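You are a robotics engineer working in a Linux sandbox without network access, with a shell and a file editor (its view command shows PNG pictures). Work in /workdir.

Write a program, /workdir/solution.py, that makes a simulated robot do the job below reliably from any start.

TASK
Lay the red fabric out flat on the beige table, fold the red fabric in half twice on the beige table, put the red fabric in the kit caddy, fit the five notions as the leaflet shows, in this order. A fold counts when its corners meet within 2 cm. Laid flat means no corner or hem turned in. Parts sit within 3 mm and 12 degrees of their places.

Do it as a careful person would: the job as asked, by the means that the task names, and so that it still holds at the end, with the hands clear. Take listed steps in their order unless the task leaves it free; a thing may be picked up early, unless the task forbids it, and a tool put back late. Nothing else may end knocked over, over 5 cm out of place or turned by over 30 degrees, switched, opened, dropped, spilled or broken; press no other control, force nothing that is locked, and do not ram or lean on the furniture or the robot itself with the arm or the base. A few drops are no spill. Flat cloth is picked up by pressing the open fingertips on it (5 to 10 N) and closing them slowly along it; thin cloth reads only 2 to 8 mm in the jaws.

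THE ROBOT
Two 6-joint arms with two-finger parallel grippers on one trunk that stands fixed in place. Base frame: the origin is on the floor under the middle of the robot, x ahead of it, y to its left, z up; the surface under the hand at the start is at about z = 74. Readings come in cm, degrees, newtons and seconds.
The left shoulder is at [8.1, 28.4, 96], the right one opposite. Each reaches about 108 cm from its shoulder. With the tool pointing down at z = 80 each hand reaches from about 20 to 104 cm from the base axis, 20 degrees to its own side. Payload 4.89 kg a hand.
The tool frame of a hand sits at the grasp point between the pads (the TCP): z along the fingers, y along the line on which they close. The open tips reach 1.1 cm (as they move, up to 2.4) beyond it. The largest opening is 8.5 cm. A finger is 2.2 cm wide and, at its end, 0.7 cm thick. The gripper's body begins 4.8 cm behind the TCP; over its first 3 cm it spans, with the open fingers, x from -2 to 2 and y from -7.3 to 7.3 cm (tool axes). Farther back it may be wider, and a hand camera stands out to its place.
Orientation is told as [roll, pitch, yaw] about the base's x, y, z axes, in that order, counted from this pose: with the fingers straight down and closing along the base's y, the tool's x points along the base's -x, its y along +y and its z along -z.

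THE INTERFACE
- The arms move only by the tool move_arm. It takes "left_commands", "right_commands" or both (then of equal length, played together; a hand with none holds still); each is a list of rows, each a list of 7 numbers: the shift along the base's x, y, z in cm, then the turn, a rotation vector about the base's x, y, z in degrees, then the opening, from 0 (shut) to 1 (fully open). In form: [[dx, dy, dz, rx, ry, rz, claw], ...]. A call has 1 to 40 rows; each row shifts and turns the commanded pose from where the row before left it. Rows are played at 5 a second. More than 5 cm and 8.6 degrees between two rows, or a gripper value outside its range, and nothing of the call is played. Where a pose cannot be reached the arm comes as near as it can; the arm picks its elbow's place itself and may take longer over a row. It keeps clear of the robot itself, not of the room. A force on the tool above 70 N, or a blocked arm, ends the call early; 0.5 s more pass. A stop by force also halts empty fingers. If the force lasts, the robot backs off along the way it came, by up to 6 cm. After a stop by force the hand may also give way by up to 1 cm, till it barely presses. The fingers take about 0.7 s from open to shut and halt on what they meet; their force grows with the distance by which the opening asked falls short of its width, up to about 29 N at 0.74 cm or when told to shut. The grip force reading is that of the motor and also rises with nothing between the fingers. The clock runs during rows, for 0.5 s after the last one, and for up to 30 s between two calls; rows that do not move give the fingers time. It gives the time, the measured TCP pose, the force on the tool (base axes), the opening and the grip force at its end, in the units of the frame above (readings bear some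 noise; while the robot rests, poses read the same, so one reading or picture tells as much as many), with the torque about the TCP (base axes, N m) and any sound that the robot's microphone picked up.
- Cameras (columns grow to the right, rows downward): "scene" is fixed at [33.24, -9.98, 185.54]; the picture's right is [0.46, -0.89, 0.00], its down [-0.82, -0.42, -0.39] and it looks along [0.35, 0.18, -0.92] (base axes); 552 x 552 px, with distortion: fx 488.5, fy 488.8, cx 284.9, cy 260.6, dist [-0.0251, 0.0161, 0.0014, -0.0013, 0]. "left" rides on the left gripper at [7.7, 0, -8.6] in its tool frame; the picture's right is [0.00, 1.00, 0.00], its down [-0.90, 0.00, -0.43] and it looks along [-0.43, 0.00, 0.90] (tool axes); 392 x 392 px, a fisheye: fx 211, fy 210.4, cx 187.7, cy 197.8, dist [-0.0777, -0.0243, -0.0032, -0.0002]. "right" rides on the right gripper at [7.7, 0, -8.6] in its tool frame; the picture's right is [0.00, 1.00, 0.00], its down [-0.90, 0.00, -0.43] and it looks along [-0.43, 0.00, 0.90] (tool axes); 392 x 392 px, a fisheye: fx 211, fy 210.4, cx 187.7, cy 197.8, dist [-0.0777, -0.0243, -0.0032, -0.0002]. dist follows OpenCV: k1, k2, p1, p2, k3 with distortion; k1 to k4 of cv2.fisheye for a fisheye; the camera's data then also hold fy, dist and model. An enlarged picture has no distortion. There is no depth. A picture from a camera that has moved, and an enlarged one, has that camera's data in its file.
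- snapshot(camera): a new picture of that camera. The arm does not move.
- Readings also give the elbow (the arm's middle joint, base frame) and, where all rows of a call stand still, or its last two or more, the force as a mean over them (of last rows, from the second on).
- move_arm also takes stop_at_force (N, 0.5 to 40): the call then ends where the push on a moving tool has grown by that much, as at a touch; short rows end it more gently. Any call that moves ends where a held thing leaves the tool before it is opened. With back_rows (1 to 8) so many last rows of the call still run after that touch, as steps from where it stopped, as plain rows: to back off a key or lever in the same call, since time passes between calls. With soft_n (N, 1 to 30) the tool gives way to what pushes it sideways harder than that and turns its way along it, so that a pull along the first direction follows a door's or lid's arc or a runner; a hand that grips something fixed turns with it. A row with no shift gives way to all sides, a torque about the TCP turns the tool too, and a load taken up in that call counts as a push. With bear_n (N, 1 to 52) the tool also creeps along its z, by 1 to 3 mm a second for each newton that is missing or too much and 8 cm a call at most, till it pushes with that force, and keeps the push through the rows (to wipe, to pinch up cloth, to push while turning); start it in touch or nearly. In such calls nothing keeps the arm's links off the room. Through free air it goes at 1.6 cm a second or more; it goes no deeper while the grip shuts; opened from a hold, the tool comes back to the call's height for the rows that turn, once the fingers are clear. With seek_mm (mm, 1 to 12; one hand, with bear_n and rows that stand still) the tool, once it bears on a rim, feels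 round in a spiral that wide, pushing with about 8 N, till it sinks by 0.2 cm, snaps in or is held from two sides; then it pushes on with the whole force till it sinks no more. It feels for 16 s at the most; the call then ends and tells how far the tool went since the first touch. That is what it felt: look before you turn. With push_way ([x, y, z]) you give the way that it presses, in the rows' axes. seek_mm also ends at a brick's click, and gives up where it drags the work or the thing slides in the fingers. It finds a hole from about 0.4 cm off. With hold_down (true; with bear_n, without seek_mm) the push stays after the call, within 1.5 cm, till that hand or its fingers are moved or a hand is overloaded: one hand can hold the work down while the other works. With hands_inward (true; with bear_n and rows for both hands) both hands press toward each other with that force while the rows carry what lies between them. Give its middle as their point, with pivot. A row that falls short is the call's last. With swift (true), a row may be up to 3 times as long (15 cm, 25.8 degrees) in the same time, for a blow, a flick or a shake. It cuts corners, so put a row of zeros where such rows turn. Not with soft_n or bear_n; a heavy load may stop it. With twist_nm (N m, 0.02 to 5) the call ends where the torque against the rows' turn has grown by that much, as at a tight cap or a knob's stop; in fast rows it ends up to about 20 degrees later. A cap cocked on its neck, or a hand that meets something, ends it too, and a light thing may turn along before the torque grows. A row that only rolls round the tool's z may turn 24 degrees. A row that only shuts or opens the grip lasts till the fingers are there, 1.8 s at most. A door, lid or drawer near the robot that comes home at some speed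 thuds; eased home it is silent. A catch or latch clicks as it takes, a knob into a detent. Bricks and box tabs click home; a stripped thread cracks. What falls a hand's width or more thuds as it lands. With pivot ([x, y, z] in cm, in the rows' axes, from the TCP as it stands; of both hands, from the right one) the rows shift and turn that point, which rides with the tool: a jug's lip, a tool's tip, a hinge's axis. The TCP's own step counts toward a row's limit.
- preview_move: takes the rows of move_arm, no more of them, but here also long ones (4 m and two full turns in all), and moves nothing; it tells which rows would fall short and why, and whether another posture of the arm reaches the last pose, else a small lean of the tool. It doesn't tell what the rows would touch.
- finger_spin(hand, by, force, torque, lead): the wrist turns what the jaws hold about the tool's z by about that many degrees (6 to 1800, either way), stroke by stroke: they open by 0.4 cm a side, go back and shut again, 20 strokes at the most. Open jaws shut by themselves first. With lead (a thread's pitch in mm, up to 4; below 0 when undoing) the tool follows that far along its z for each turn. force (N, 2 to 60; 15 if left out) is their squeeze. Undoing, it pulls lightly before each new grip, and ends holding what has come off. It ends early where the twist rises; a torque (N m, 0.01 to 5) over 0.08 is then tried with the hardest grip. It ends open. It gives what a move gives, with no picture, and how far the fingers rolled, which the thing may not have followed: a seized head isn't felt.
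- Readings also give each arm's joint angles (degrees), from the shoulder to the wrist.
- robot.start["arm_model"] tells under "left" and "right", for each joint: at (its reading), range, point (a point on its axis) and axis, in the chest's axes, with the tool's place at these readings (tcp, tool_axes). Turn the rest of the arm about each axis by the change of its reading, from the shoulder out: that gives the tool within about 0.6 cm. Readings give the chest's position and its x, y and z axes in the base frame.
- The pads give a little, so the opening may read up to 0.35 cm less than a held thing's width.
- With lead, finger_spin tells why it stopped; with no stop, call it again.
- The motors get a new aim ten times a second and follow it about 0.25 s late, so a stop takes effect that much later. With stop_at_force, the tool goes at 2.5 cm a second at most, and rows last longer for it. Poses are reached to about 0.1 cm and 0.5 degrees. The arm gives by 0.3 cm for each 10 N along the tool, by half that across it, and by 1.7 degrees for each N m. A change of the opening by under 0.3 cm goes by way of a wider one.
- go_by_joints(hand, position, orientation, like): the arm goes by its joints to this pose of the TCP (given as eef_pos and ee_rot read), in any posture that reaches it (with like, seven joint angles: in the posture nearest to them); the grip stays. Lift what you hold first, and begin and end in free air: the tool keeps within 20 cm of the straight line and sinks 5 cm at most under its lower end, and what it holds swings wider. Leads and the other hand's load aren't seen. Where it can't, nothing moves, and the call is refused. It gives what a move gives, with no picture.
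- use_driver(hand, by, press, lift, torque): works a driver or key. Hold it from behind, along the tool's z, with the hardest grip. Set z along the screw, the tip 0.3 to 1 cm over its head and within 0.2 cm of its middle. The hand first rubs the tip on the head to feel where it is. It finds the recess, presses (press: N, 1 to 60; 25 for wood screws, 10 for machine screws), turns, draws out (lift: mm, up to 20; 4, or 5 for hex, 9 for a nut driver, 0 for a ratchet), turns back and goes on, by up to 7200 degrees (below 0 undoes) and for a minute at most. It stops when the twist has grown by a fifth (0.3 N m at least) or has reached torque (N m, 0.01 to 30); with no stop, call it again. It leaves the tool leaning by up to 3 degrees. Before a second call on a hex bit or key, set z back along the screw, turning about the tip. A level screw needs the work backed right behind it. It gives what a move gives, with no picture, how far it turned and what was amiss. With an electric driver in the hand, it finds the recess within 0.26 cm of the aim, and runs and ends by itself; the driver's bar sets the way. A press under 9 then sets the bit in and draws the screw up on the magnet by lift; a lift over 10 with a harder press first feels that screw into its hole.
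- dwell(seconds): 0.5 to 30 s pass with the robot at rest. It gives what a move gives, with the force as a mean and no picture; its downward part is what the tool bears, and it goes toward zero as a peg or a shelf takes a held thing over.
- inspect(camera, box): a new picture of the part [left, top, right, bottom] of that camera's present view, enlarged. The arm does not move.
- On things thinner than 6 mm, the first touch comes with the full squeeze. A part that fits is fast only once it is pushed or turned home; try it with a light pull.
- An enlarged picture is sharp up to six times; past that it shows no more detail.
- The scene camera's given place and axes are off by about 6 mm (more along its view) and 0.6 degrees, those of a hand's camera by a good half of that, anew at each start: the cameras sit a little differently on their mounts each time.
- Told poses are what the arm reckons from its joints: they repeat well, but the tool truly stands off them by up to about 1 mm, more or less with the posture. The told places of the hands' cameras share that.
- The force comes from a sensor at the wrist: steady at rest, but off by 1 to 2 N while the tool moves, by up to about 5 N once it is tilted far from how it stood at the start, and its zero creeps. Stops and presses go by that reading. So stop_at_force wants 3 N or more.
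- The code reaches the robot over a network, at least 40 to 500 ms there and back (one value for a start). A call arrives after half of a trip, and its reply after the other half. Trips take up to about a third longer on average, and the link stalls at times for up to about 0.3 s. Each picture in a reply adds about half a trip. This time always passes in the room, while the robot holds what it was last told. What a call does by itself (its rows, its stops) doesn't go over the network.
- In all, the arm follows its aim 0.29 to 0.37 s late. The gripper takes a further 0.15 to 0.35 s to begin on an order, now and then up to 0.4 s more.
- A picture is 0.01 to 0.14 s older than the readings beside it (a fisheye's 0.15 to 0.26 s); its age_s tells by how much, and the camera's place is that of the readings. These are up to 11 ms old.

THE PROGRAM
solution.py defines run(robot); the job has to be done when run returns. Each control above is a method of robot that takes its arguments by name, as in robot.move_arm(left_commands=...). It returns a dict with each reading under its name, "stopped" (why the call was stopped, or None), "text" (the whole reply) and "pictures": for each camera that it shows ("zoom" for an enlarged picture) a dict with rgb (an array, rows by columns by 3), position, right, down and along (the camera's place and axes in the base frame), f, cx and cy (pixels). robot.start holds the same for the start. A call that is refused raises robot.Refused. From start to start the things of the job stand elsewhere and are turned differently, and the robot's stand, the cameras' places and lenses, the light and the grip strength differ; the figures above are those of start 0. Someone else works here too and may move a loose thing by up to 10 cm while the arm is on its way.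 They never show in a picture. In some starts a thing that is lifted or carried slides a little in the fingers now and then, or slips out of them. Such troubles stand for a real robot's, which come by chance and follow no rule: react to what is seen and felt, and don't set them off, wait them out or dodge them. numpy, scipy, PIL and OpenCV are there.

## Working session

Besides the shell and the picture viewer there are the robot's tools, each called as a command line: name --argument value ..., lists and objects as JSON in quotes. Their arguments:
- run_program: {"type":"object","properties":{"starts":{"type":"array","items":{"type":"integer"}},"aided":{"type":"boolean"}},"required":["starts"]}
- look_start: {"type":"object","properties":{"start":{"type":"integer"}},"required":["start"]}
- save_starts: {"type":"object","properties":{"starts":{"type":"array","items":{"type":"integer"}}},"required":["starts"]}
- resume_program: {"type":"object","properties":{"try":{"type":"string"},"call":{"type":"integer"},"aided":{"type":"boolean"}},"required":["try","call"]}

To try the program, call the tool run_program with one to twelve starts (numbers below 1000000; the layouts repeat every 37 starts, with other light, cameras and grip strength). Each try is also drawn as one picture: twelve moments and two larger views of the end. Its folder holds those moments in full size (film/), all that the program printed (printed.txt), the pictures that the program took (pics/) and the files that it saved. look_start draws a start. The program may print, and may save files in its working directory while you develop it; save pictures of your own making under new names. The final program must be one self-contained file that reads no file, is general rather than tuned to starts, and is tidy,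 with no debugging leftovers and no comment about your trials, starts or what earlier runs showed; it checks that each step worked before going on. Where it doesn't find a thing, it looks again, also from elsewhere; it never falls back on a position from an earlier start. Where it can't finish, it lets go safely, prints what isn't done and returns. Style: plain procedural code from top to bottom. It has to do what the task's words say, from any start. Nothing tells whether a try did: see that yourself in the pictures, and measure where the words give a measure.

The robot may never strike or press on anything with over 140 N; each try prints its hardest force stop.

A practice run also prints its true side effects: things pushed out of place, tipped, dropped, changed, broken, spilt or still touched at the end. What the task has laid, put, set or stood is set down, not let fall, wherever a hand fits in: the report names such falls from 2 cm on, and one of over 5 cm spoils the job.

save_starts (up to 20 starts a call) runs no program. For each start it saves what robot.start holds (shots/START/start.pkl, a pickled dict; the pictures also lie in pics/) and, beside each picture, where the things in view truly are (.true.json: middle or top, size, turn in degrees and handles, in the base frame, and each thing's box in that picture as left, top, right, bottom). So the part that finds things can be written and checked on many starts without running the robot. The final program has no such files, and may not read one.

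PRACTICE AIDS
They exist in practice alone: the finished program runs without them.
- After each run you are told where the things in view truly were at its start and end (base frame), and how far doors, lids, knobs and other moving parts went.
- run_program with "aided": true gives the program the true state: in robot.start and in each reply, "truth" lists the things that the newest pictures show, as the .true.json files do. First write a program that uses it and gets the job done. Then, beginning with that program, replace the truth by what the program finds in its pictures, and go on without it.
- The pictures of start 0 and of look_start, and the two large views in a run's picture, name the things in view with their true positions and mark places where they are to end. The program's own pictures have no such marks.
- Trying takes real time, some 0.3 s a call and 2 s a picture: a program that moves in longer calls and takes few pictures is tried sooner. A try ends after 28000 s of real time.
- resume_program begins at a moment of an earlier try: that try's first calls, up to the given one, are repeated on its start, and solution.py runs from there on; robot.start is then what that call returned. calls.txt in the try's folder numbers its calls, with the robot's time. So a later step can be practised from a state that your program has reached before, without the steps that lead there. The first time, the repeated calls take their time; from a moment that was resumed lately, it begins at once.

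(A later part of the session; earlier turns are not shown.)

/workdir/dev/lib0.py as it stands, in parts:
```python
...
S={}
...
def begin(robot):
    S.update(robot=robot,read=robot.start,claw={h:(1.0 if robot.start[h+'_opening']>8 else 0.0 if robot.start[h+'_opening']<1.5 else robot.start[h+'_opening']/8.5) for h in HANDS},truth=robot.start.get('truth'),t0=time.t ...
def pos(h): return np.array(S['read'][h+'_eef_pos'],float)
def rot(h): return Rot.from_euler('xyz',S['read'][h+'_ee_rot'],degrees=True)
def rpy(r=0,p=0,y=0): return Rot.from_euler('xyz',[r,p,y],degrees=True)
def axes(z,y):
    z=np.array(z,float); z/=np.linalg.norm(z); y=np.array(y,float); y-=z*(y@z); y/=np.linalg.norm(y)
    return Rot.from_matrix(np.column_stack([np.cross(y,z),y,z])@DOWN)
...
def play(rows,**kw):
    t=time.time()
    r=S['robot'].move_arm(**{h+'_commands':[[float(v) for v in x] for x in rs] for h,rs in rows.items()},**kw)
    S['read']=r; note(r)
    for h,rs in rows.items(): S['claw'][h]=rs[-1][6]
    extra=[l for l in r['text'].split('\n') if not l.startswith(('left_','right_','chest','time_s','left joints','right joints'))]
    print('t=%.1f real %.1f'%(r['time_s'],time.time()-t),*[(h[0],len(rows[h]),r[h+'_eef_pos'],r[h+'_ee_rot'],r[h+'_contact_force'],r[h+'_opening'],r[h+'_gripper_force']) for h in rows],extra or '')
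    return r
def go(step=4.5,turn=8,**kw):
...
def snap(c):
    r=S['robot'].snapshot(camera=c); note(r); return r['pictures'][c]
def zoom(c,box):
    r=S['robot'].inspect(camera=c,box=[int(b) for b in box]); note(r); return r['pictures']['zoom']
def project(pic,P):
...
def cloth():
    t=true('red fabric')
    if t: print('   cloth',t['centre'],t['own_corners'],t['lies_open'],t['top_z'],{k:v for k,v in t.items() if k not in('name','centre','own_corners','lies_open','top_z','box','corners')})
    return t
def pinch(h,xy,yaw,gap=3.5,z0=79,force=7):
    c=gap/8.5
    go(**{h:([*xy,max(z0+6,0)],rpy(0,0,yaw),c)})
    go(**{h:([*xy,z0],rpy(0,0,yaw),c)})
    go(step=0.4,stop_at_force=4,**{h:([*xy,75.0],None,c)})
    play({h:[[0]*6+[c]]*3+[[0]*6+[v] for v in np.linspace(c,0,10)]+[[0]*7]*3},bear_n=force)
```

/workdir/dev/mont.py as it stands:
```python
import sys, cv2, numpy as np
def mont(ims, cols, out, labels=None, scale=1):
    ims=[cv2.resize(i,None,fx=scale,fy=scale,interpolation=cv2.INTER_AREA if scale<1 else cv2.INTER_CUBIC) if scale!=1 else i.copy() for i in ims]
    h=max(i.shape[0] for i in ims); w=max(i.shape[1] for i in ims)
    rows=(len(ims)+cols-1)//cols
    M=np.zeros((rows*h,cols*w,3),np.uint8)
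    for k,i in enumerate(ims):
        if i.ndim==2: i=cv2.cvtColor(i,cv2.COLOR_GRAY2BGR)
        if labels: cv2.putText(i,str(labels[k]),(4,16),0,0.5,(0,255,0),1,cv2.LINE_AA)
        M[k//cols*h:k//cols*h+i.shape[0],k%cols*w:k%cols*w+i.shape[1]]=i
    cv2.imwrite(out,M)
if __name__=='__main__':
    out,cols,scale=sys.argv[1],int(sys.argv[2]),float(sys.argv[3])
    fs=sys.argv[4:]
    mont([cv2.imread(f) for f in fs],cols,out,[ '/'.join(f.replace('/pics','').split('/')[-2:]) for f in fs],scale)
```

View /workdir/v/a.png

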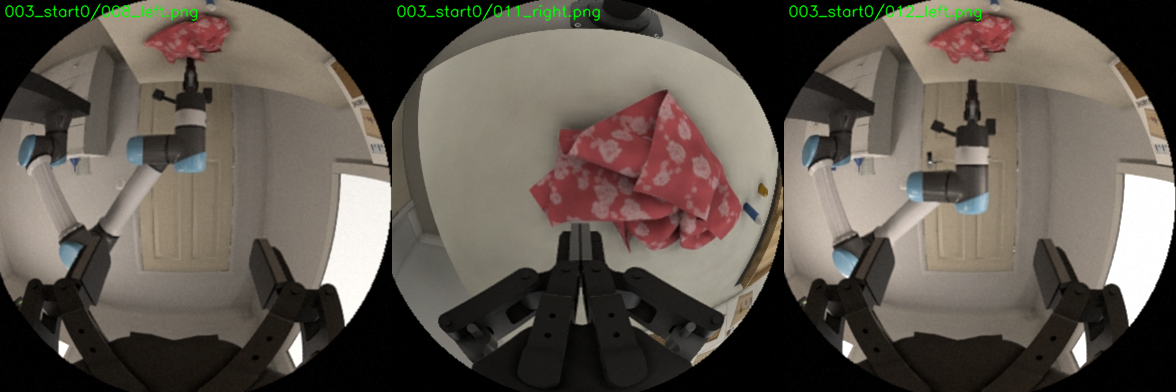

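```bash
cd /workdir; cat > dev/e.py <<'E'
def run(robot):
    begin(robot)
    go(left=([60,25,105],axes([0,-1,-0.3],[1,0,0])))
    for inset,yaw,gap in ((2,90,7),(3,0,7),(3,90,8.5)):
        snap('right'); t=cloth()
        c=np.array(t['own_corners'][3]); m=np.array(t['centre']); d=(m-c)[:2]; d/=np.linalg.norm(d)
        pinch('right',c[:2]+inset*d,yaw,gap)
        snap('right')
        go(step=2,right=([61,-18,86],None)); snap('right'); cloth()
        if S['read']['right_opening']>0.05: break
    go(step=3,right=([61,-15,110],None)); snap('left'); cloth()
    go(step=3,right=([61,-15,136],None)); snap('left'); cloth()
    robot.dwell(seconds=2); snap('left'); cloth(); snap('scene'); snap('right'); zoom('left',[60,10,330,280])
    for y in (45,0,-45,-90):
        go(right=(None,rpy(0,0,y))); zoom('left',[60,10,330,280]); cloth()
    print(time.time()-S['t0'])
E
cat dev/lib0.py dev/e.py > solution.py
```

```text
(no output)
```

run_program --starts '[0]' --aided true

```text
start 0: the program ran to its end; ended at 48 s after 26 calls; force stops 0; side effects: kit fabric is still touched; picture: runs/004_start0/film.png
truly, at the start (base frame, cm): red fabric middle [61.5, -8.0, 76.2], its own corners [[68.5, -11.7, 77.2], [63.1, 2.4, 74.7], [61.7, -11.8, 78.9], [61.6, -22.7, 74.1]], 20% lying open; beige table top [86.5, 32.0, 74.0], turned 90.0 degrees; kit caddy top [75.3, 35.0, 75.1], turned -90.0 degrees; fabric glue pen middle [48.6, 20.8, 77.9], turned -83.0 degrees; round tape measure middle [50.8, 40.8, 75.4], turned -90.0 degrees; brass thimble middle [60.9, 12.0, 75.1], turned 162.0 degrees; pincushion middle [59.4, 59.6, 76.0], turned 153.0 degrees; chalk liner middle [64.2, 8.1, 77.0], turned -170.0 degrees; kit caddy middle [71.2, 35.0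, 76.0], turned -90.0 degrees; black class mat middle [66.0, 35.0, 74.1], turned -90.0 degrees
truly, at the end (base frame, cm): red fabric middle [60.3, -17.7, 115.2], its own corners [[62.8, -17.3, 109.4], [60.2, -29.4, 100.0], [64.1, -5.5, 102.6], [61.1, -13.9, 134.2]], 14% lying open; beige table top [86.5, 32.0, 74.0], turned 90.0 degrees; kit caddy top [75.3, 35.0, 75.1], turned -90.0 degrees; fabric glue pen middle [48.6, 20.8, 77.9], turned -83.0 degrees; round tape measure middle [50.8, 40.8, 75.4], turned -90.0 degrees; brass thimble middle [60.9, 12.0, 75.1], turned 162.0 degrees; pincushion middle [59.4, 59.6, 76.0], turned 153.0 degrees; chalk liner middle [64.2, 8.1, 77.0], turned -170.0 degrees; kit caddy middle [71.2, 35.0, 76.0], turned -90.0 degrees; black class mat middle [66.0, 35.0, 74.1], turned -90.0 degrees
.0, -73.3, -91.0], [0.2, -0.1, -0.3], 8.5, 0.1) 
   cloth [61.5, -8.0, 76.2] [[68.5, -11.7, 77.2], [63.1, 2.4, 74.7], [61.7, -11.8, 78.9], [61.6, -22.7, 74.1]] 0.2 81.6 {}
t=7.9 real 2.1 ('r', 12, [61.61, -20.68, 84.99], [0.4, -0.1, 90.0], [-0.4, 0.2, 0.7], 7.03, 0.1) 
t=9.4 real 1.3 ('r', 2, [61.58, -20.74, 79.05], [-0.3, 0.1, 89.9], [-0.2, 0.0, 0.3], 7.03, 0.1) 
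t=12.2 real 3.2 ('r', 11, [61.62, -20.76, 76.59], [-0.4, 0.1, 89.9], [0.0, -0.1, -0.5], 7.03, 0.2) ["stopped in row 9 (right hand): the force on the tool changed by as much as was asked; the commanded pose now lies on the row's line, as far along as the tool got"]
t=18.5 real 12.3 ('r', 16, [61.57, -20.73, 76.4], [-0.3, 0.2, 89.9], [-1.9, -0.6, 8.2], 0.28, 26.8) 
t=21.4 real 5.7 ('r', 5, [60.97, -18.01, 85.7], [-0.2, 0.3, 89.9], [-0.6, -0.9, -0.5], 0.28, 27.2) 
   cloth [61.0, -8.0, 77.2] [[68.7, -10.9, 76.9], [63.3, 2.4, 74.5], [54.9, -12.0, 75.9], [61.0, -19.3, 83.9]] 0.22 86.3 {}
t=25.0 real 8.6 ('r', 9, [60.99, -14.98, 110.03], [-0.3, 0.3, 89.9], [-0.1, -0.1, -0.7], 0.28, 26.8) 
   cloth [61.8, -11.4, 89.7] [[59.5, -12.5, 83.7], [62.7, 1.9, 76.2], [55.2, -22.6, 76.5], [61.0, -16.3, 108.1]] 0.15 110.5 {}
t=28.6 real 7.3 ('r', 9, [60.95, -15.03, 136.08], [-0.4, 0.0, 89.9], [-0.3, -0.2, 0.4], 0.28, 26.8) 
   cloth [61.4, -11.8, 115.6] [[59.1, -13.0, 109.7], [59.8, -0.9, 100.4], [59.9, -24.2, 102.7], [61.0, -16.3, 134.2]] 0.14 136.5 {}
   cloth [61.5, -11.7, 115.6] [[59.3, -12.9, 109.7], [60.0, -0.7, 100.5], [59.8, -24.2, 102.7], [61.0, -16.3, 134.2]] 0.14 136.5 {}
t=37.5 real 4.9 ('r', 6, [61.06, -14.98, 136.0], [-0.2, 0.0, 45.3], [0.0, -0.2, -0.5], 0.28, 27.4) 
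   cloth [63.6, -13.1, 115.5] [[61.2, -12.3, 109.6], [71.1, -4.8, 100.4], [52.5, -19.6, 102.6], [60.1, -15.8, 134.1]] 0.14 136.5 {}
t=40.5 real 4.8 ('r', 6, [61.05, -14.98, 136.03], [0.2, 0.1, -0.1], [-0.3, -0.5, -0.4], 0.28, 27.0) 
   cloth [64.0, -15.5, 115.4] [[63.0, -13.1, 109.6], [75.4, -15.4, 100.4], [51.8, -11.3, 102.6], [59.8, -14.9, 134.2]] 0.14 136.5 {}
t=43.5 real 4.8 ('r', 6, [61.07, -14.98, 136.07], [0.1, 0.1, -45.2], [-0.3, 0.0, 0.0], 0.28, 27.8) 
   cloth [62.7, -17.3, 115.3] [[63.9, -15.0, 109.5], [71.0, -25.4, 100.3], [57.5, -5.1, 102.7], [60.3, -14.1, 134.2]] 0.14 136.5 {}
t=46.7 real 5.6 ('r', 6, [61.01, -14.99, 136.11], [0.0, 0.2, -89.9], [-0.4, -0.9, 0.4], 0.28, 27.3) 
   cloth [60.4, -17.9, 115.2] [[63.0, -17.2, 109.4], [60.2, -29.1, 100.0], [64.3, -5.7, 102.7], [61.1, -13.9, 134.2]] 0.14 136.4 {}
90.86562371253967
```

```bash
cd /workdir; R=$(ls -d runs/* | tail -1); python3 dev/mont.py v/a.png 5 1 $(ls $R/pics/*.png | grep -v scene | tail -n +3)
```

```text
(no output)
```

View /workdir/v/a.png

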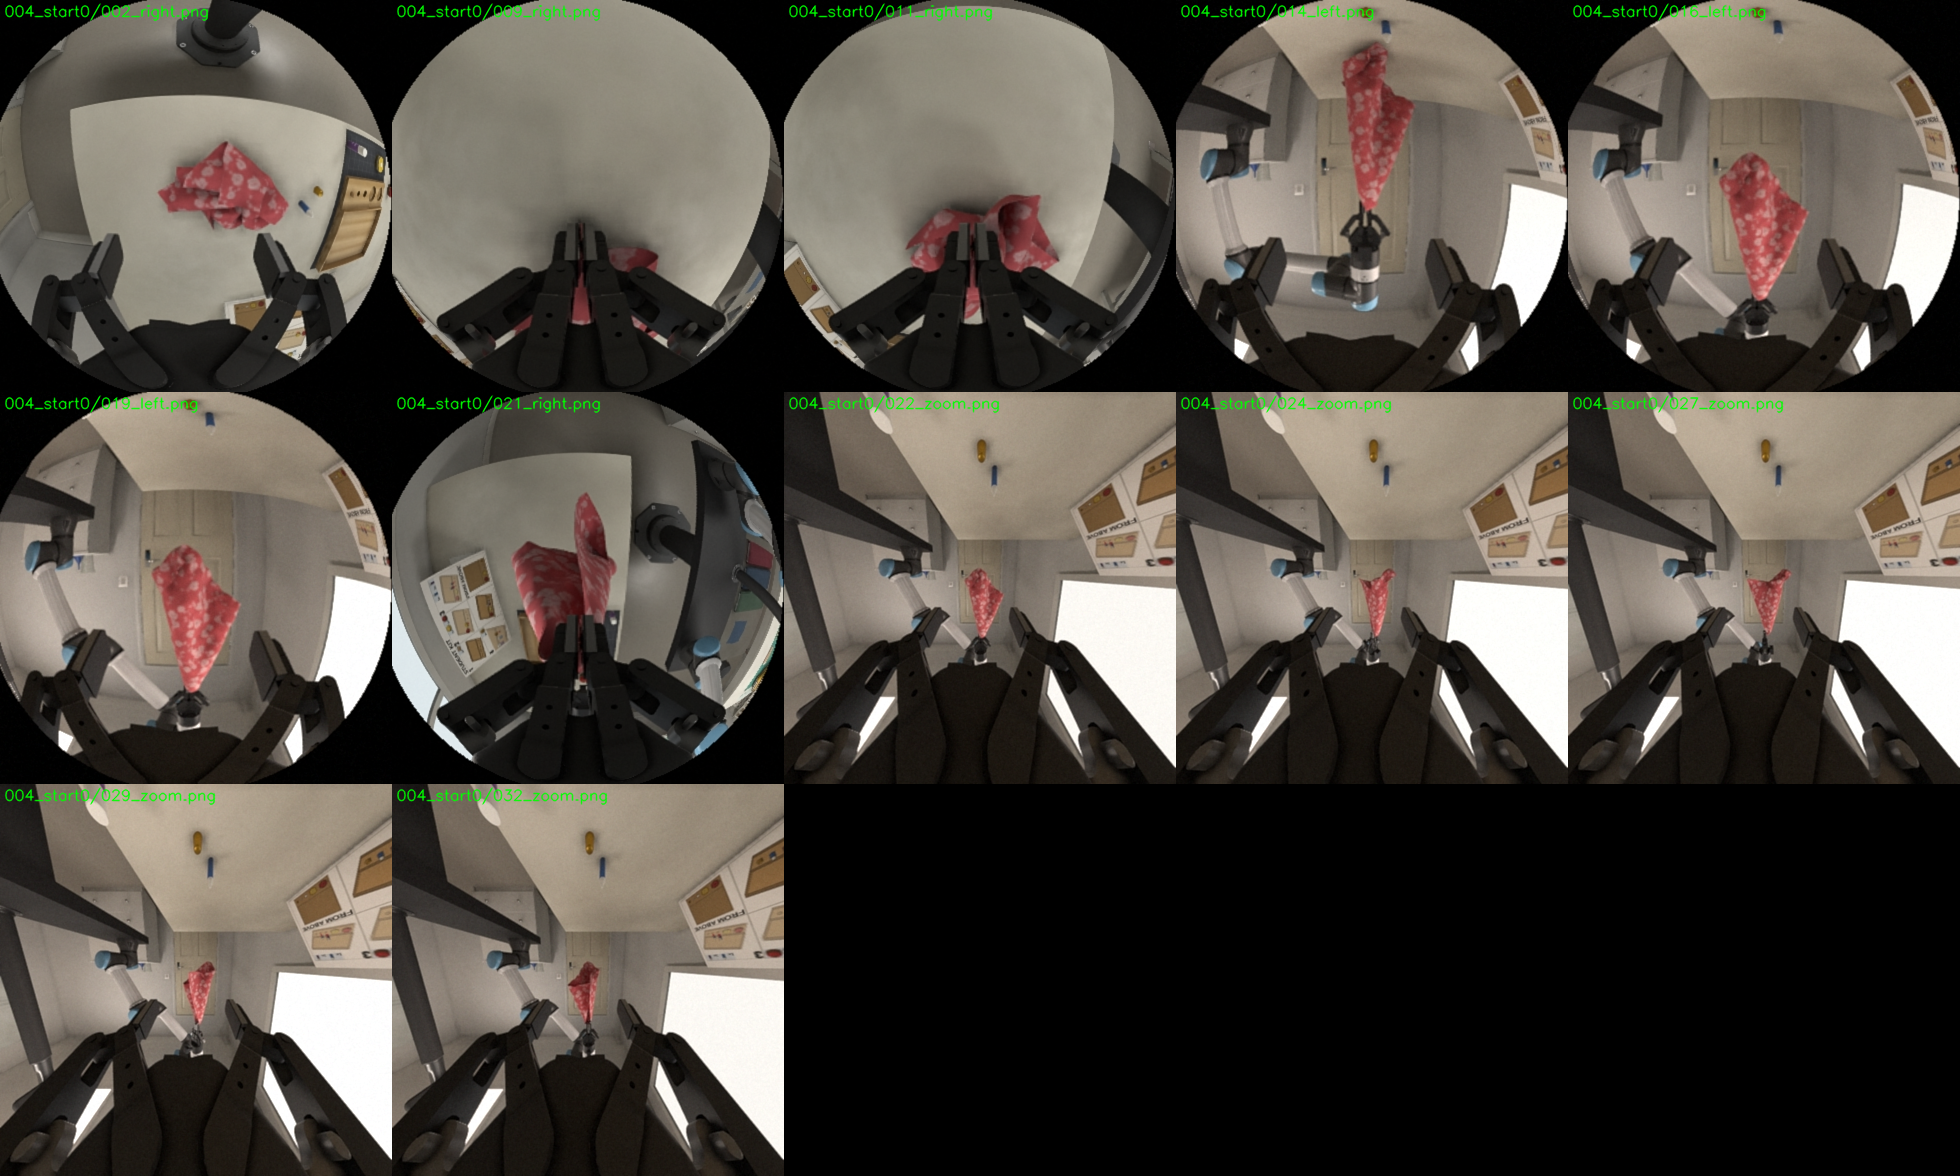

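```bash
cd /workdir; cat runs/004_start0/calls.txt | tr '\n' ';'; cat >> dev/lib0.py <<'E'
def zoom_at(c,P,rad):
    pic=dict(S.get('cam_'+c) or {})
    if not pic:
        pic=S['cam_'+c]=snap(c)
        if c!='scene':
            M=rot(c).as_matrix(); S['mount_'+c]=(M.T@(pic['position']-pos(c)),[M.T@pic[k] for k in('right','down','along')])
        pic=dict(pic)
    if c!='scene':
        M=rot(c).as_matrix(); o,ax=S['mount_'+c]
        pic['position']=pos(c)+M@o
        for k,a in zip(('right','down','along'),ax): pic[k]=M@a
    P=np.array(P,float)
    uv=project(pic,P); r=np.arctan(rad/np.linalg.norm(P-pic['position']))*pic['f']
    n=pic['rgb'].shape[0]; r=min(r,n/2); uv=np.clip(uv,r,n-r)
    return zoom(c,[uv[0]-r,uv[1]-r,uv[0]+r,uv[1]+r])
E
cat > dev/e.py <<'E'
def run(robot):
    begin(robot)
    go(left=([60,18,115],axes([0,-1,0.4],[1,0,0])),right=(None,rpy(0,0,0)))
    def lk():
        zoom_at('left',[61,-15,113],26); zoom_at('scene',[61,-15,113],26); cloth()
    lk()
    for k in range(2):
        play({'right':[[0,0,12,0,0,0,0],[0,0,-14,0,0,0,0],[0,0,14,0,0,0,0],[0,0,-14,0,0,0,0],[0,0,14,0,0,0,0],[0,0,-12,0,0,0,0]]},swift=True)
        lk()
    play({'right':[[7,0,0,0,0,0,0],[-14,0,0,0,0,0,0],[0]*7,[14,0,0,0,0,0,0],[0]*7,[-14,0,0,0,0,0,0],[0]*7,[14,0,0,0,0,0,0],[0]*7,[-7,0,0,0,0,0,0]]},swift=True)
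    lk()
    print(time.time()-S['t0'])
E
cat dev/lib0.py dev/e.py > solution.py
cat > dev/last.sh <<'E'
#!/bin/bash
# usage: last.sh cols scale pattern [run]
cd /workdir; R=${4:-$(ls -d runs/* | tail -1)}; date; echo $R
python3 dev/mont.py v/a.png $1 $2 $(ls $R/pics/*.png | grep -E "$3")
E
chmod +x dev/last.sh
```

```text
1 3.7 s move_arm;2 4.2 s snapshot;3 7.9 s move_arm;4 9.4 s move_arm;5 12.2 s move_arm;6 18.5 s move_arm;7 19.0 s snapshot;8 21.4 s move_arm;9 21.9 s snapshot;10 25.0 s move_arm;11 25.4 s snapshot;12 28.6 s move_arm;13 29.0 s snapshot;14 32.3 s dwell;15 32.8 s snapshot;16 33.5 s snapshot;17 34.2 s snapshot;18 34.9 s inspect;19 37.5 s move_arm;20 37.9 s inspect;21 40.5 s move_arm;22 41.0 s inspect;23 43.5 s move_arm;24 44.0 s inspect;25 46.7 s move_arm;26 47.2 s inspect;
```

resume_program --try "004_start0" --call 21 --aided true

```text
start 0: the program ran to its end; ended at 54 s after 14 calls; force stops 0; side effects: kit fabric is still touched; picture: runs/005_start0/film.png
truly, at the start (base frame, cm): red fabric middle [61.5, -8.0, 76.2], its own corners [[68.5, -11.7, 77.2], [63.1, 2.4, 74.7], [61.7, -11.8, 78.9], [61.6, -22.7, 74.1]], 20% lying open; beige table top [86.5, 32.0, 74.0], turned 90.0 degrees; kit caddy top [75.3, 35.0, 75.1], turned -90.0 degrees; fabric glue pen middle [48.6, 20.8, 77.9], turned -83.0 degrees; round tape measure middle [50.8, 40.8, 75.4], turned -90.0 degrees; brass thimble middle [60.9, 12.0, 75.1], turned 162.0 degrees; pincushion middle [59.4, 59.6, 76.0], turned 153.0 degrees; chalk liner middle [64.2, 8.1, 77.0], turned -170.0 degrees; kit caddy middle [71.2, 35.0, 76.0], turned -90.0 degrees; black class mat middle [66.0, 35.0, 74.1], turned -90.0 degrees
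truly, at the end (base frame, cm): red fabric middle [64.1, -15.7, 116.1], its own corners [[63.1, -13.4, 110.3], [75.4, -14.5, 101.0], [51.5, -13.0, 103.3], [60.0, -15.0, 134.8]], 14% lying open; beige table top [86.5, 32.0, 74.0], turned 90.0 degrees; kit caddy top [75.3, 35.0, 75.1], turned -90.0 degrees; fabric glue pen middle [48.6, 20.8, 77.9], turned -83.0 degrees; round tape measure middle [50.8, 40.8, 75.4], turned -90.0 degrees; brass thimble middle [60.9, 12.0, 75.1], turned 162.0 degrees; pincushion middle [59.4, 59.6, 76.0], turned 153.0 degrees; chalk liner middle [64.2, 8.1, 77.0], turned -170.0 degrees; kit caddy middle [71.2, 35.0, 76.0], turned -90.0 degrees; black class mat middle [66.0, 35.0, 74.1], turned -90.0 degrees
t=42.2 real 2.7 ('l', 5, [60.02, 22.19, 108.95], [-3.3, -88.1, -86.7], [0.4, 0.0, -0.7], 8.5, 0.1) ('r', 5, [61.05, -14.98, 136.04], [0.2, 0.1, 0.0], [-0.1, -0.1, 0.3], 0.28, 27.2) ['left hand out of reach, approached as far as the arm can: row 3 (row 3: joint 6 at its end (1 is at the shoulder); short by 2.4 cm and 8.0 degrees)']
   cloth [63.9, -15.6, 115.4] [[62.9, -13.1, 109.6], [75.3, -14.9, 100.3], [51.4, -12.1, 102.6], [59.8, -14.9, 134.2]] 0.14 136.5 {}
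t=46.8 real 3.2 ('r', 6, [60.94, -15.02, 136.67], [0.2, 0.0, 0.0], [-0.4, -0.4, 0.3], 0.28, 27.0) ['right hand out of reach, approached as far as the arm can: row 1 (row 1: joint 3 at its end (1 is at the shoulder); short by 11.3 cm and 0.0 degrees)']
   cloth [63.9, -15.5, 116.0] [[62.9, -13.0, 110.3], [75.3, -14.4, 101.0], [51.4, -12.6, 103.2], [59.7, -14.9, 134.8]] 0.14 137.1 {}
t=49.5 real 2.2 ('r', 6, [60.91, -15.03, 136.77], [0.2, -0.1, 0.0], [0.0, 0.1, -0.3], 0.28, 26.9) ['right hand out of reach, approached as far as the arm can: row 1 (row 1: joint 3 at its end (1 is at the shoulder); short by 11.9 cm and 0.0 degrees)']
   cloth [63.8, -15.6, 116.1] [[62.8, -13.1, 110.3], [75.2, -14.6, 101.0], [51.2, -12.6, 103.3], [59.7, -14.9, 134.9]] 0.14 137.2 {}
t=52.3 real 2.5 ('r', 10, [61.17, -15.13, 136.7], [0.3, -0.3, 0.0], [-0.7, 0.6, -0.5], 0.28, 26.6) ['right hand out of reach, approached as far as the arm can: row 1 (row 1: joint 3 at its end (1 is at the shoulder); short by 6.8 cm and 0.0 degrees)']
   cloth [64.0, -15.7, 116.1] [[62.9, -13.2, 110.3], [75.2, -14.7, 100.9], [51.3, -12.7, 103.4], [60.0, -15.0, 134.8]] 0.14 137.2 {}
27.417174577713013
```

```bash
cd /workdir; dev/last.sh 4 0.9 zoom
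```

```text
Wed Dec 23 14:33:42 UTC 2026
runs/005_start0
```

View /workdir/v/a.png

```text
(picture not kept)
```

```bash
cd /workdir; cat > dev/e.py <<'E'
def run(robot):
    begin(robot)
    go(left=([60,18,105],axes([0,-1,-0.3],[-1,0,0])),right=([60,-18,118],rpy(0,0,0)))
    def lk():
        zoom_at('left',[61,-18,98],26); zoom_at('scene',[61,-18,98],26); cloth()
    lk()
    for k in range(2):
        play({'right':[[0,0,14,0,0,0,0],[0,0,-14,0,0,0,0]]*4},swift=True)
        lk()
    play({'right':[[7,0,0,0,0,0,0],[-14,0,0,0,0,0,0],[0]*7,[14,0,0,0,0,0,0],[0]*7,[-14,0,0,0,0,0,0],[0]*7,[14,0,0,0,0,0,0],[0]*7,[-7,0,0,0,0,0,0]]},swift=True)
    lk()
    print(time.time()-S['t0'])
E
cat dev/lib0.py dev/e.py > solution.py
```

```text
(no output)
```

resume_program --try "004_start0" --call 21 --aided true

```text
start 0: the program ran to its end; ended at 55 s after 14 calls; force stops 0; side effects: kit fabric is still touched; picture: runs/006_start0/film.png
truly, at the start (base frame, cm): red fabric middle [61.5, -8.0, 76.2], its own corners [[68.5, -11.7, 77.2], [63.1, 2.4, 74.7], [61.7, -11.8, 78.9], [61.6, -22.7, 74.1]], 20% lying open; beige table top [86.5, 32.0, 74.0], turned 90.0 degrees; kit caddy top [75.3, 35.0, 75.1], turned -90.0 degrees; fabric glue pen middle [48.6, 20.8, 77.9], turned -83.0 degrees; round tape measure middle [50.8, 40.8, 75.4], turned -90.0 degrees; brass thimble middle [60.9, 12.0, 75.1], turned 162.0 degrees; pincushion middle [59.4, 59.6, 76.0], turned 153.0 degrees; chalk liner middle [64.2, 8.1, 77.0], turned -170.0 degrees; kit caddy middle [71.2, 35.0, 76.0], turned -90.0 degrees; black class mat middle [66.0, 35.0, 74.1], turned -90.0 degrees
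truly, at the end (base frame, cm): red fabric middle [63.8, -16.4, 116.5], its own corners [[62.7, -13.9, 110.7], [75.1, -15.3, 101.4], [51.0, -13.4, 103.7], [59.7, -15.7, 135.2]], 14% lying open; beige table top [86.5, 32.0, 74.0], turned 90.0 degrees; kit caddy top [75.3, 35.0, 75.1], turned -90.0 degrees; fabric glue pen middle [48.6, 20.8, 77.9], turned -83.0 degrees; round tape measure middle [50.8, 40.8, 75.4], turned -90.0 degrees; brass thimble middle [60.9, 12.0, 75.1], turned 162.0 degrees; pincushion middle [59.4, 59.6, 76.0], turned 153.0 degrees; chalk liner middle [64.2, 8.1, 77.0], turned -170.0 degrees; kit caddy middle [71.2, 35.0, 76.0], turned -90.0 degrees; black class mat middle [66.0, 35.0, 74.1], turned -90.0 degrees
t=42.6 real 5.5 ('l', 23, [60.1, 23.42, 104.96], [62.5, -50.5, -158.2], [0.1, -0.3, -0.1], 8.5, 0.1) ('r', 23, [60.74, -15.68, 132.17], [0.2, 0.1, 0.0], [-0.3, 0.0, 0.4], 0.28, 27.4) ['left hand out of reach, approached as far as the arm can: row 5 (row 5: joint 6 at its end (1 is at the shoulder); short by 0.0 cm and 3.0 degrees)']
   cloth [63.6, -16.2, 111.5] [[62.6, -13.8, 105.7], [74.9, -15.4, 96.4], [50.9, -12.9, 98.8], [59.5, -15.5, 130.3]] 0.14 132.6 {}
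t=47.6 real 4.8 ('r', 8, [60.74, -15.72, 136.99], [0.2, 0.0, 0.0], [-0.2, 0.2, -0.2], 0.28, 27.2) ['right hand out of reach, approached as far as the arm can: row 1 (row 1: joint 3 at its end (1 is at the shoulder); short by 9.1 cm and 0.0 degrees)']
   cloth [63.6, -16.2, 116.4] [[62.6, -13.6, 110.6], [75.1, -15.1, 101.4], [50.9, -13.1, 103.7], [59.6, -15.6, 135.2]] 0.14 137.5 {}
t=50.4 real 2.3 ('r', 8, [60.65, -15.77, 137.23], [0.3, -0.2, -0.4], [0.1, -0.1, -0.2], 0.28, 27.6) ['right hand out of reach, approached as far as the arm can: row 1 (row 1: joint 3 at its end (1 is at the shoulder); short by 13.8 cm and 0.0 degrees)']
   cloth [63.6, -16.3, 116.6] [[62.6, -13.8, 110.8], [75.1, -15.3, 101.6], [51.0, -13.1, 103.8], [59.4, -15.7, 135.4]] 0.14 137.7 {}
t=53.1 real 2.8 ('r', 10, [60.84, -15.78, 137.11], [0.3, -0.2, -0.3], [-0.7, -0.4, -0.4], 0.28, 26.8) ['right hand out of reach, approached as far as the arm can: row 1 (row 1: joint 3 at its end (1 is at the shoulder); short by 6.8 cm and 0.0 degrees)']
   cloth [63.7, -16.3, 116.5] [[62.7, -13.8, 110.7], [75.1, -15.3, 101.4], [51.0, -13.2, 103.8], [59.7, -15.7, 135.2]] 0.14 137.6 {}
34.21035432815552
```

```bash
cd /workdir; dev/last.sh 4 0.8 zoom
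```

```text
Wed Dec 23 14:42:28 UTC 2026
runs/006_start0
```

View /workdir/v/a.png

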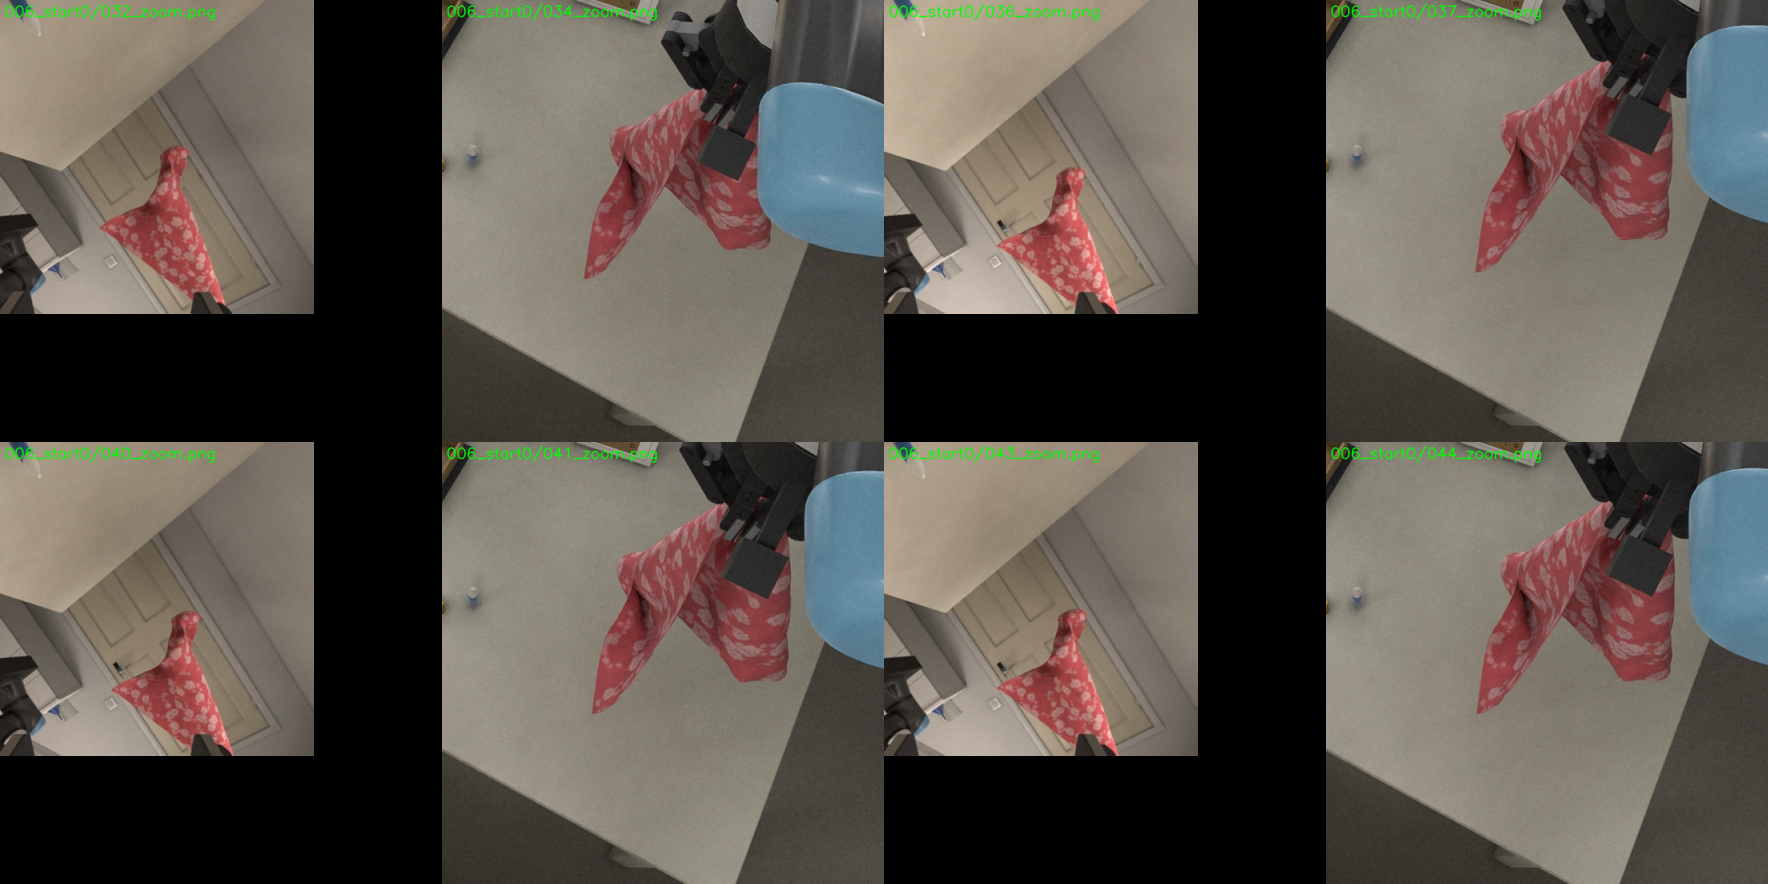

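```bash
cd /workdir; cat > dev/kin.py <<'E'
import pickle, numpy as np
from scipy.spatial.transform import Rotation as Rot
AM=pickle.load(open('/workdir/shots/0/start.pkl','rb'))['arm_model']
CH=np.array([0,0,96.])
DOWN=np.diag([-1.,1.,-1.])
def fk(h,q):
    m=AM[h]; R=np.eye(3); t=np.zeros(3); pts=[]; axs=[]
    for a,p,q0,qq in zip(m['axis'],m['point'],m['at'],q):
        a=np.array(a); p=np.array(p)
        pts.append(R@p+t+CH); axs.append(R@a)
        if not a.any(): continue
        Q=Rot.from_rotvec(a/np.linalg.norm(a)*np.radians(qq-q0)).as_matrix()
        t=t+R@(p-Q@p); R=R@Q
    return R@np.array(m['tcp'])+t+CH,R@np.array(m['tool_axes']).T@DOWN,np.array(pts),np.array(axs)
def ik(h,p,R,q=None):
    q=np.array(AM[h]['at'] if q is None else q,float)
    for i in range(200):
        t,M,pts,ax=fk(h,q)
        e=np.r_[np.array(p)-t,30*(R*Rot.from_matrix(M).inv()).as_rotvec()]
        if np.linalg.norm(e)<0.01: break
        J=np.vstack([np.cross(ax,t-pts).T,30*ax.T])
        dq=np.linalg.solve(J.T@J+0.5*np.eye(7),J.T@e)
        dq*=min(1,0.15/np.abs(dq).max())
        q+=np.degrees(dq); q[3]=max(q[3],2)
    rg=np.array(AM[h]['range'])
    return q,np.linalg.norm(e)<0.05 and np.all(q>=rg[:,0]-1e-6) and np.all(q<=rg[:,1]+1e-6),pts
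def rpy(r=0,p=0,y=0): return Rot.from_euler('xyz',[r,p,y],degrees=True)
if __name__=='__main__':
    np.set_printoptions(precision=1,suppress=True,linewidth=200)
    for h,R,z in (('left',rpy(),76.4),('left',rpy(),100),('left',rpy(),115),('left',Rot.from_rotvec(np.radians([-22,-22,0])),76.4),('left',Rot.from_rotvec(np.radians([-22,-22,0])),115),('right',rpy(),76.4),('right',rpy(),120)):
        print(h,R.as_rotvec(degrees=True),z)
        out=[]
        for y in range(-50,61,10):
            best=None;q=None
            for x in range(36,115,2):
                q,ok,_=ik(h,[x,y,z],R,q)
                if ok: best=x
                elif best: break
                else: q=None; break
            out.append((y,best))
        print('  ',out)
E
python3 dev/kin.py
cat > dev/e.py <<'E'
def run(robot):
    begin(robot)
    go(right=([60,-18,118],rpy(0,0,0)))
    def lk():
        zoom_at('left',[61,-18,98],26); zoom_at('scene',[61,-18,98],26); cloth()
    lk()
    for k in range(2):
        play({'right':[[0,0,14,0,0,0,0],[0,0,-14,0,0,0,0]]*4},swift=True)
        lk()
    play({'right':[[7,0,0,0,0,0,0],[-14,0,0,0,0,0,0],[0]*7,[14,0,0,0,0,0,0],[0]*7,[-14,0,0,0,0,0,0],[0]*7,[14,0,0,0,0,0,0],[0]*7,[-7,0,0,0,0,0,0]]},swift=True)
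    lk()
    print(time.time()-S['t0'])
E
cat dev/lib0.py dev/e.py > solution.py
```

```text
left [0. 0. 0.] 76.4
   [(-50, None), (-40, 48), (-30, 64), (-20, 74), (-10, 82), (0, 88), (10, 92), (20, 94), (30, 96), (40, 98), (50, 98), (60, 96)]
left [0. 0. 0.] 100
   [(-50, None), (-40, 36), (-30, 56), (-20, 68), (-10, 76), (0, 82), (10, 86), (20, 90), (30, 92), (40, 92), (50, 92), (60, 90)]
left [0. 0. 0.] 115
   [(-50, None), (-40, None), (-30, 40), (-20, 56), (-10, 66), (0, 74), (10, 78), (20, 82), (30, 84), (40, 86), (50, 86), (60, 84)]
left [-22. -22.   0.] 76.4
   [(-50, 52), (-40, 68), (-30, 80), (-20, 88), (-10, 94), (0, 100), (10, 102), (20, 104), (30, None), (40, None), (50, 104), (60, 102)]
left [-22. -22.   0.] 115
   [(-50, None), (-40, 54), (-30, 68), (-20, 78), (-10, 86), (0, 90), (10, 94), (20, 96), (30, 98), (40, 98), (50, 96), (60, 92)]
right [0. 0. 0.] 76.4
   [(-50, 98), (-40, 98), (-30, 96), (-20, 94), (-10, 92), (0, 88), (10, 82), (20, 74), (30, 64), (40, 48), (50, None), (60, None)]
right [0. 0. 0.] 120
   [(-50, 82), (-40, 82), (-30, 82), (-20, 78), (-10, 76), (0, 70), (10, 62), (20, 50), (30, None), (40, None), (50, None), (60, None)]
```

resume_program --try "004_start0" --call 21 --aided true

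```text
start 0: the program ran to its end; ended at 62 s after 14 calls; force stops 0; side effects: kit fabric is still touched; picture: runs/007_start0/film.png
truly, at the start (base frame, cm): red fabric middle [61.5, -8.0, 76.2], its own corners [[68.5, -11.7, 77.2], [63.1, 2.4, 74.7], [61.7, -11.8, 78.9], [61.6, -22.7, 74.1]], 20% lying open; beige table top [86.5, 32.0, 74.0], turned 90.0 degrees; kit caddy top [75.3, 35.0, 75.1], turned -90.0 degrees; fabric glue pen middle [48.6, 20.8, 77.9], turned -83.0 degrees; round tape measure middle [50.8, 40.8, 75.4], turned -90.0 degrees; brass thimble middle [60.9, 12.0, 75.1], turned 162.0 degrees; pincushion middle [59.4, 59.6, 76.0], turned 153.0 degrees; chalk liner middle [64.2, 8.1, 77.0], turned -170.0 degrees; kit caddy middle [71.2, 35.0, 76.0], turned -90.0 degrees; black class mat middle [66.0, 35.0, 74.1], turned -90.0 degrees
truly, at the end (base frame, cm): red fabric middle [62.6, -19.0, 96.6], its own corners [[64.2, -19.1, 91.1], [68.7, -18.3, 74.1], [63.2, -21.1, 82.8], [58.9, -18.0, 116.2]], 12% lying open; beige table top [86.5, 32.0, 74.0], turned 90.0 degrees; kit caddy top [75.3, 35.0, 75.1], turned -90.0 degrees; fabric glue pen middle [48.6, 20.8, 77.9], turned -83.0 degrees; round tape measure middle [50.8, 40.8, 75.4], turned -90.0 degrees; brass thimble middle [60.9, 12.0, 75.1], turned 162.0 degrees; pincushion middle [59.4, 59.6, 76.0], turned 153.0 degrees; chalk liner middle [64.2, 8.1, 77.0], turned -170.0 degrees; kit caddy middle [71.2, 35.0, 76.0], turned -90.0 degrees; black class mat middle [66.0, 35.0, 74.1], turned -90.0 degrees
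t=42.6 real 7.1 ('r', 5, [59.98, -18.05, 118.05], [0.2, 0.0, 0.0], [-0.4, -0.1, 0.2], 0.28, 27.5) 
   cloth [62.9, -18.5, 97.3] [[61.9, -16.0, 91.6], [74.3, -17.0, 82.3], [50.2, -16.0, 84.6], [58.8, -18.0, 116.1]] 0.14 118.4 {}
t=49.8 real 14.2 ('r', 8, [59.97, -18.06, 117.91], [0.2, 0.1, 0.0], [0.4, -0.1, 0.1], 0.28, 27.2) 
   cloth [62.8, -18.7, 97.0] [[62.7, -16.4, 91.3], [71.8, -13.8, 76.9], [50.3, -16.6, 84.2], [58.8, -18.0, 116.1]] 0.13 118.4 {}
t=55.6 real 11.9 ('r', 8, [59.94, -18.09, 117.89], [0.2, 0.1, 0.0], [-0.7, 0.3, 0.3], 0.24, 27.0) 
   cloth [62.9, -18.7, 96.8] [[62.7, -15.9, 91.3], [72.9, -15.5, 76.8], [51.2, -15.3, 84.0], [58.9, -18.0, 116.1]] 0.13 118.4 {}
t=60.1 real 8.1 ('r', 10, [59.92, -18.09, 117.94], [0.2, -0.1, 0.0], [-0.3, -0.7, -0.4], 0.24, 27.2) 
   cloth [63.0, -18.6, 96.5] [[63.9, -18.3, 91.0], [72.1, -17.6, 74.1], [63.8, -19.3, 82.6], [58.9, -18.0, 116.2]] 0.14 118.4 {}
64.50903034210205
```

```bash
cd /workdir; dev/last.sh 4 0.7 zoom
```

```text
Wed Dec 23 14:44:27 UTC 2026
runs/007_start0
```

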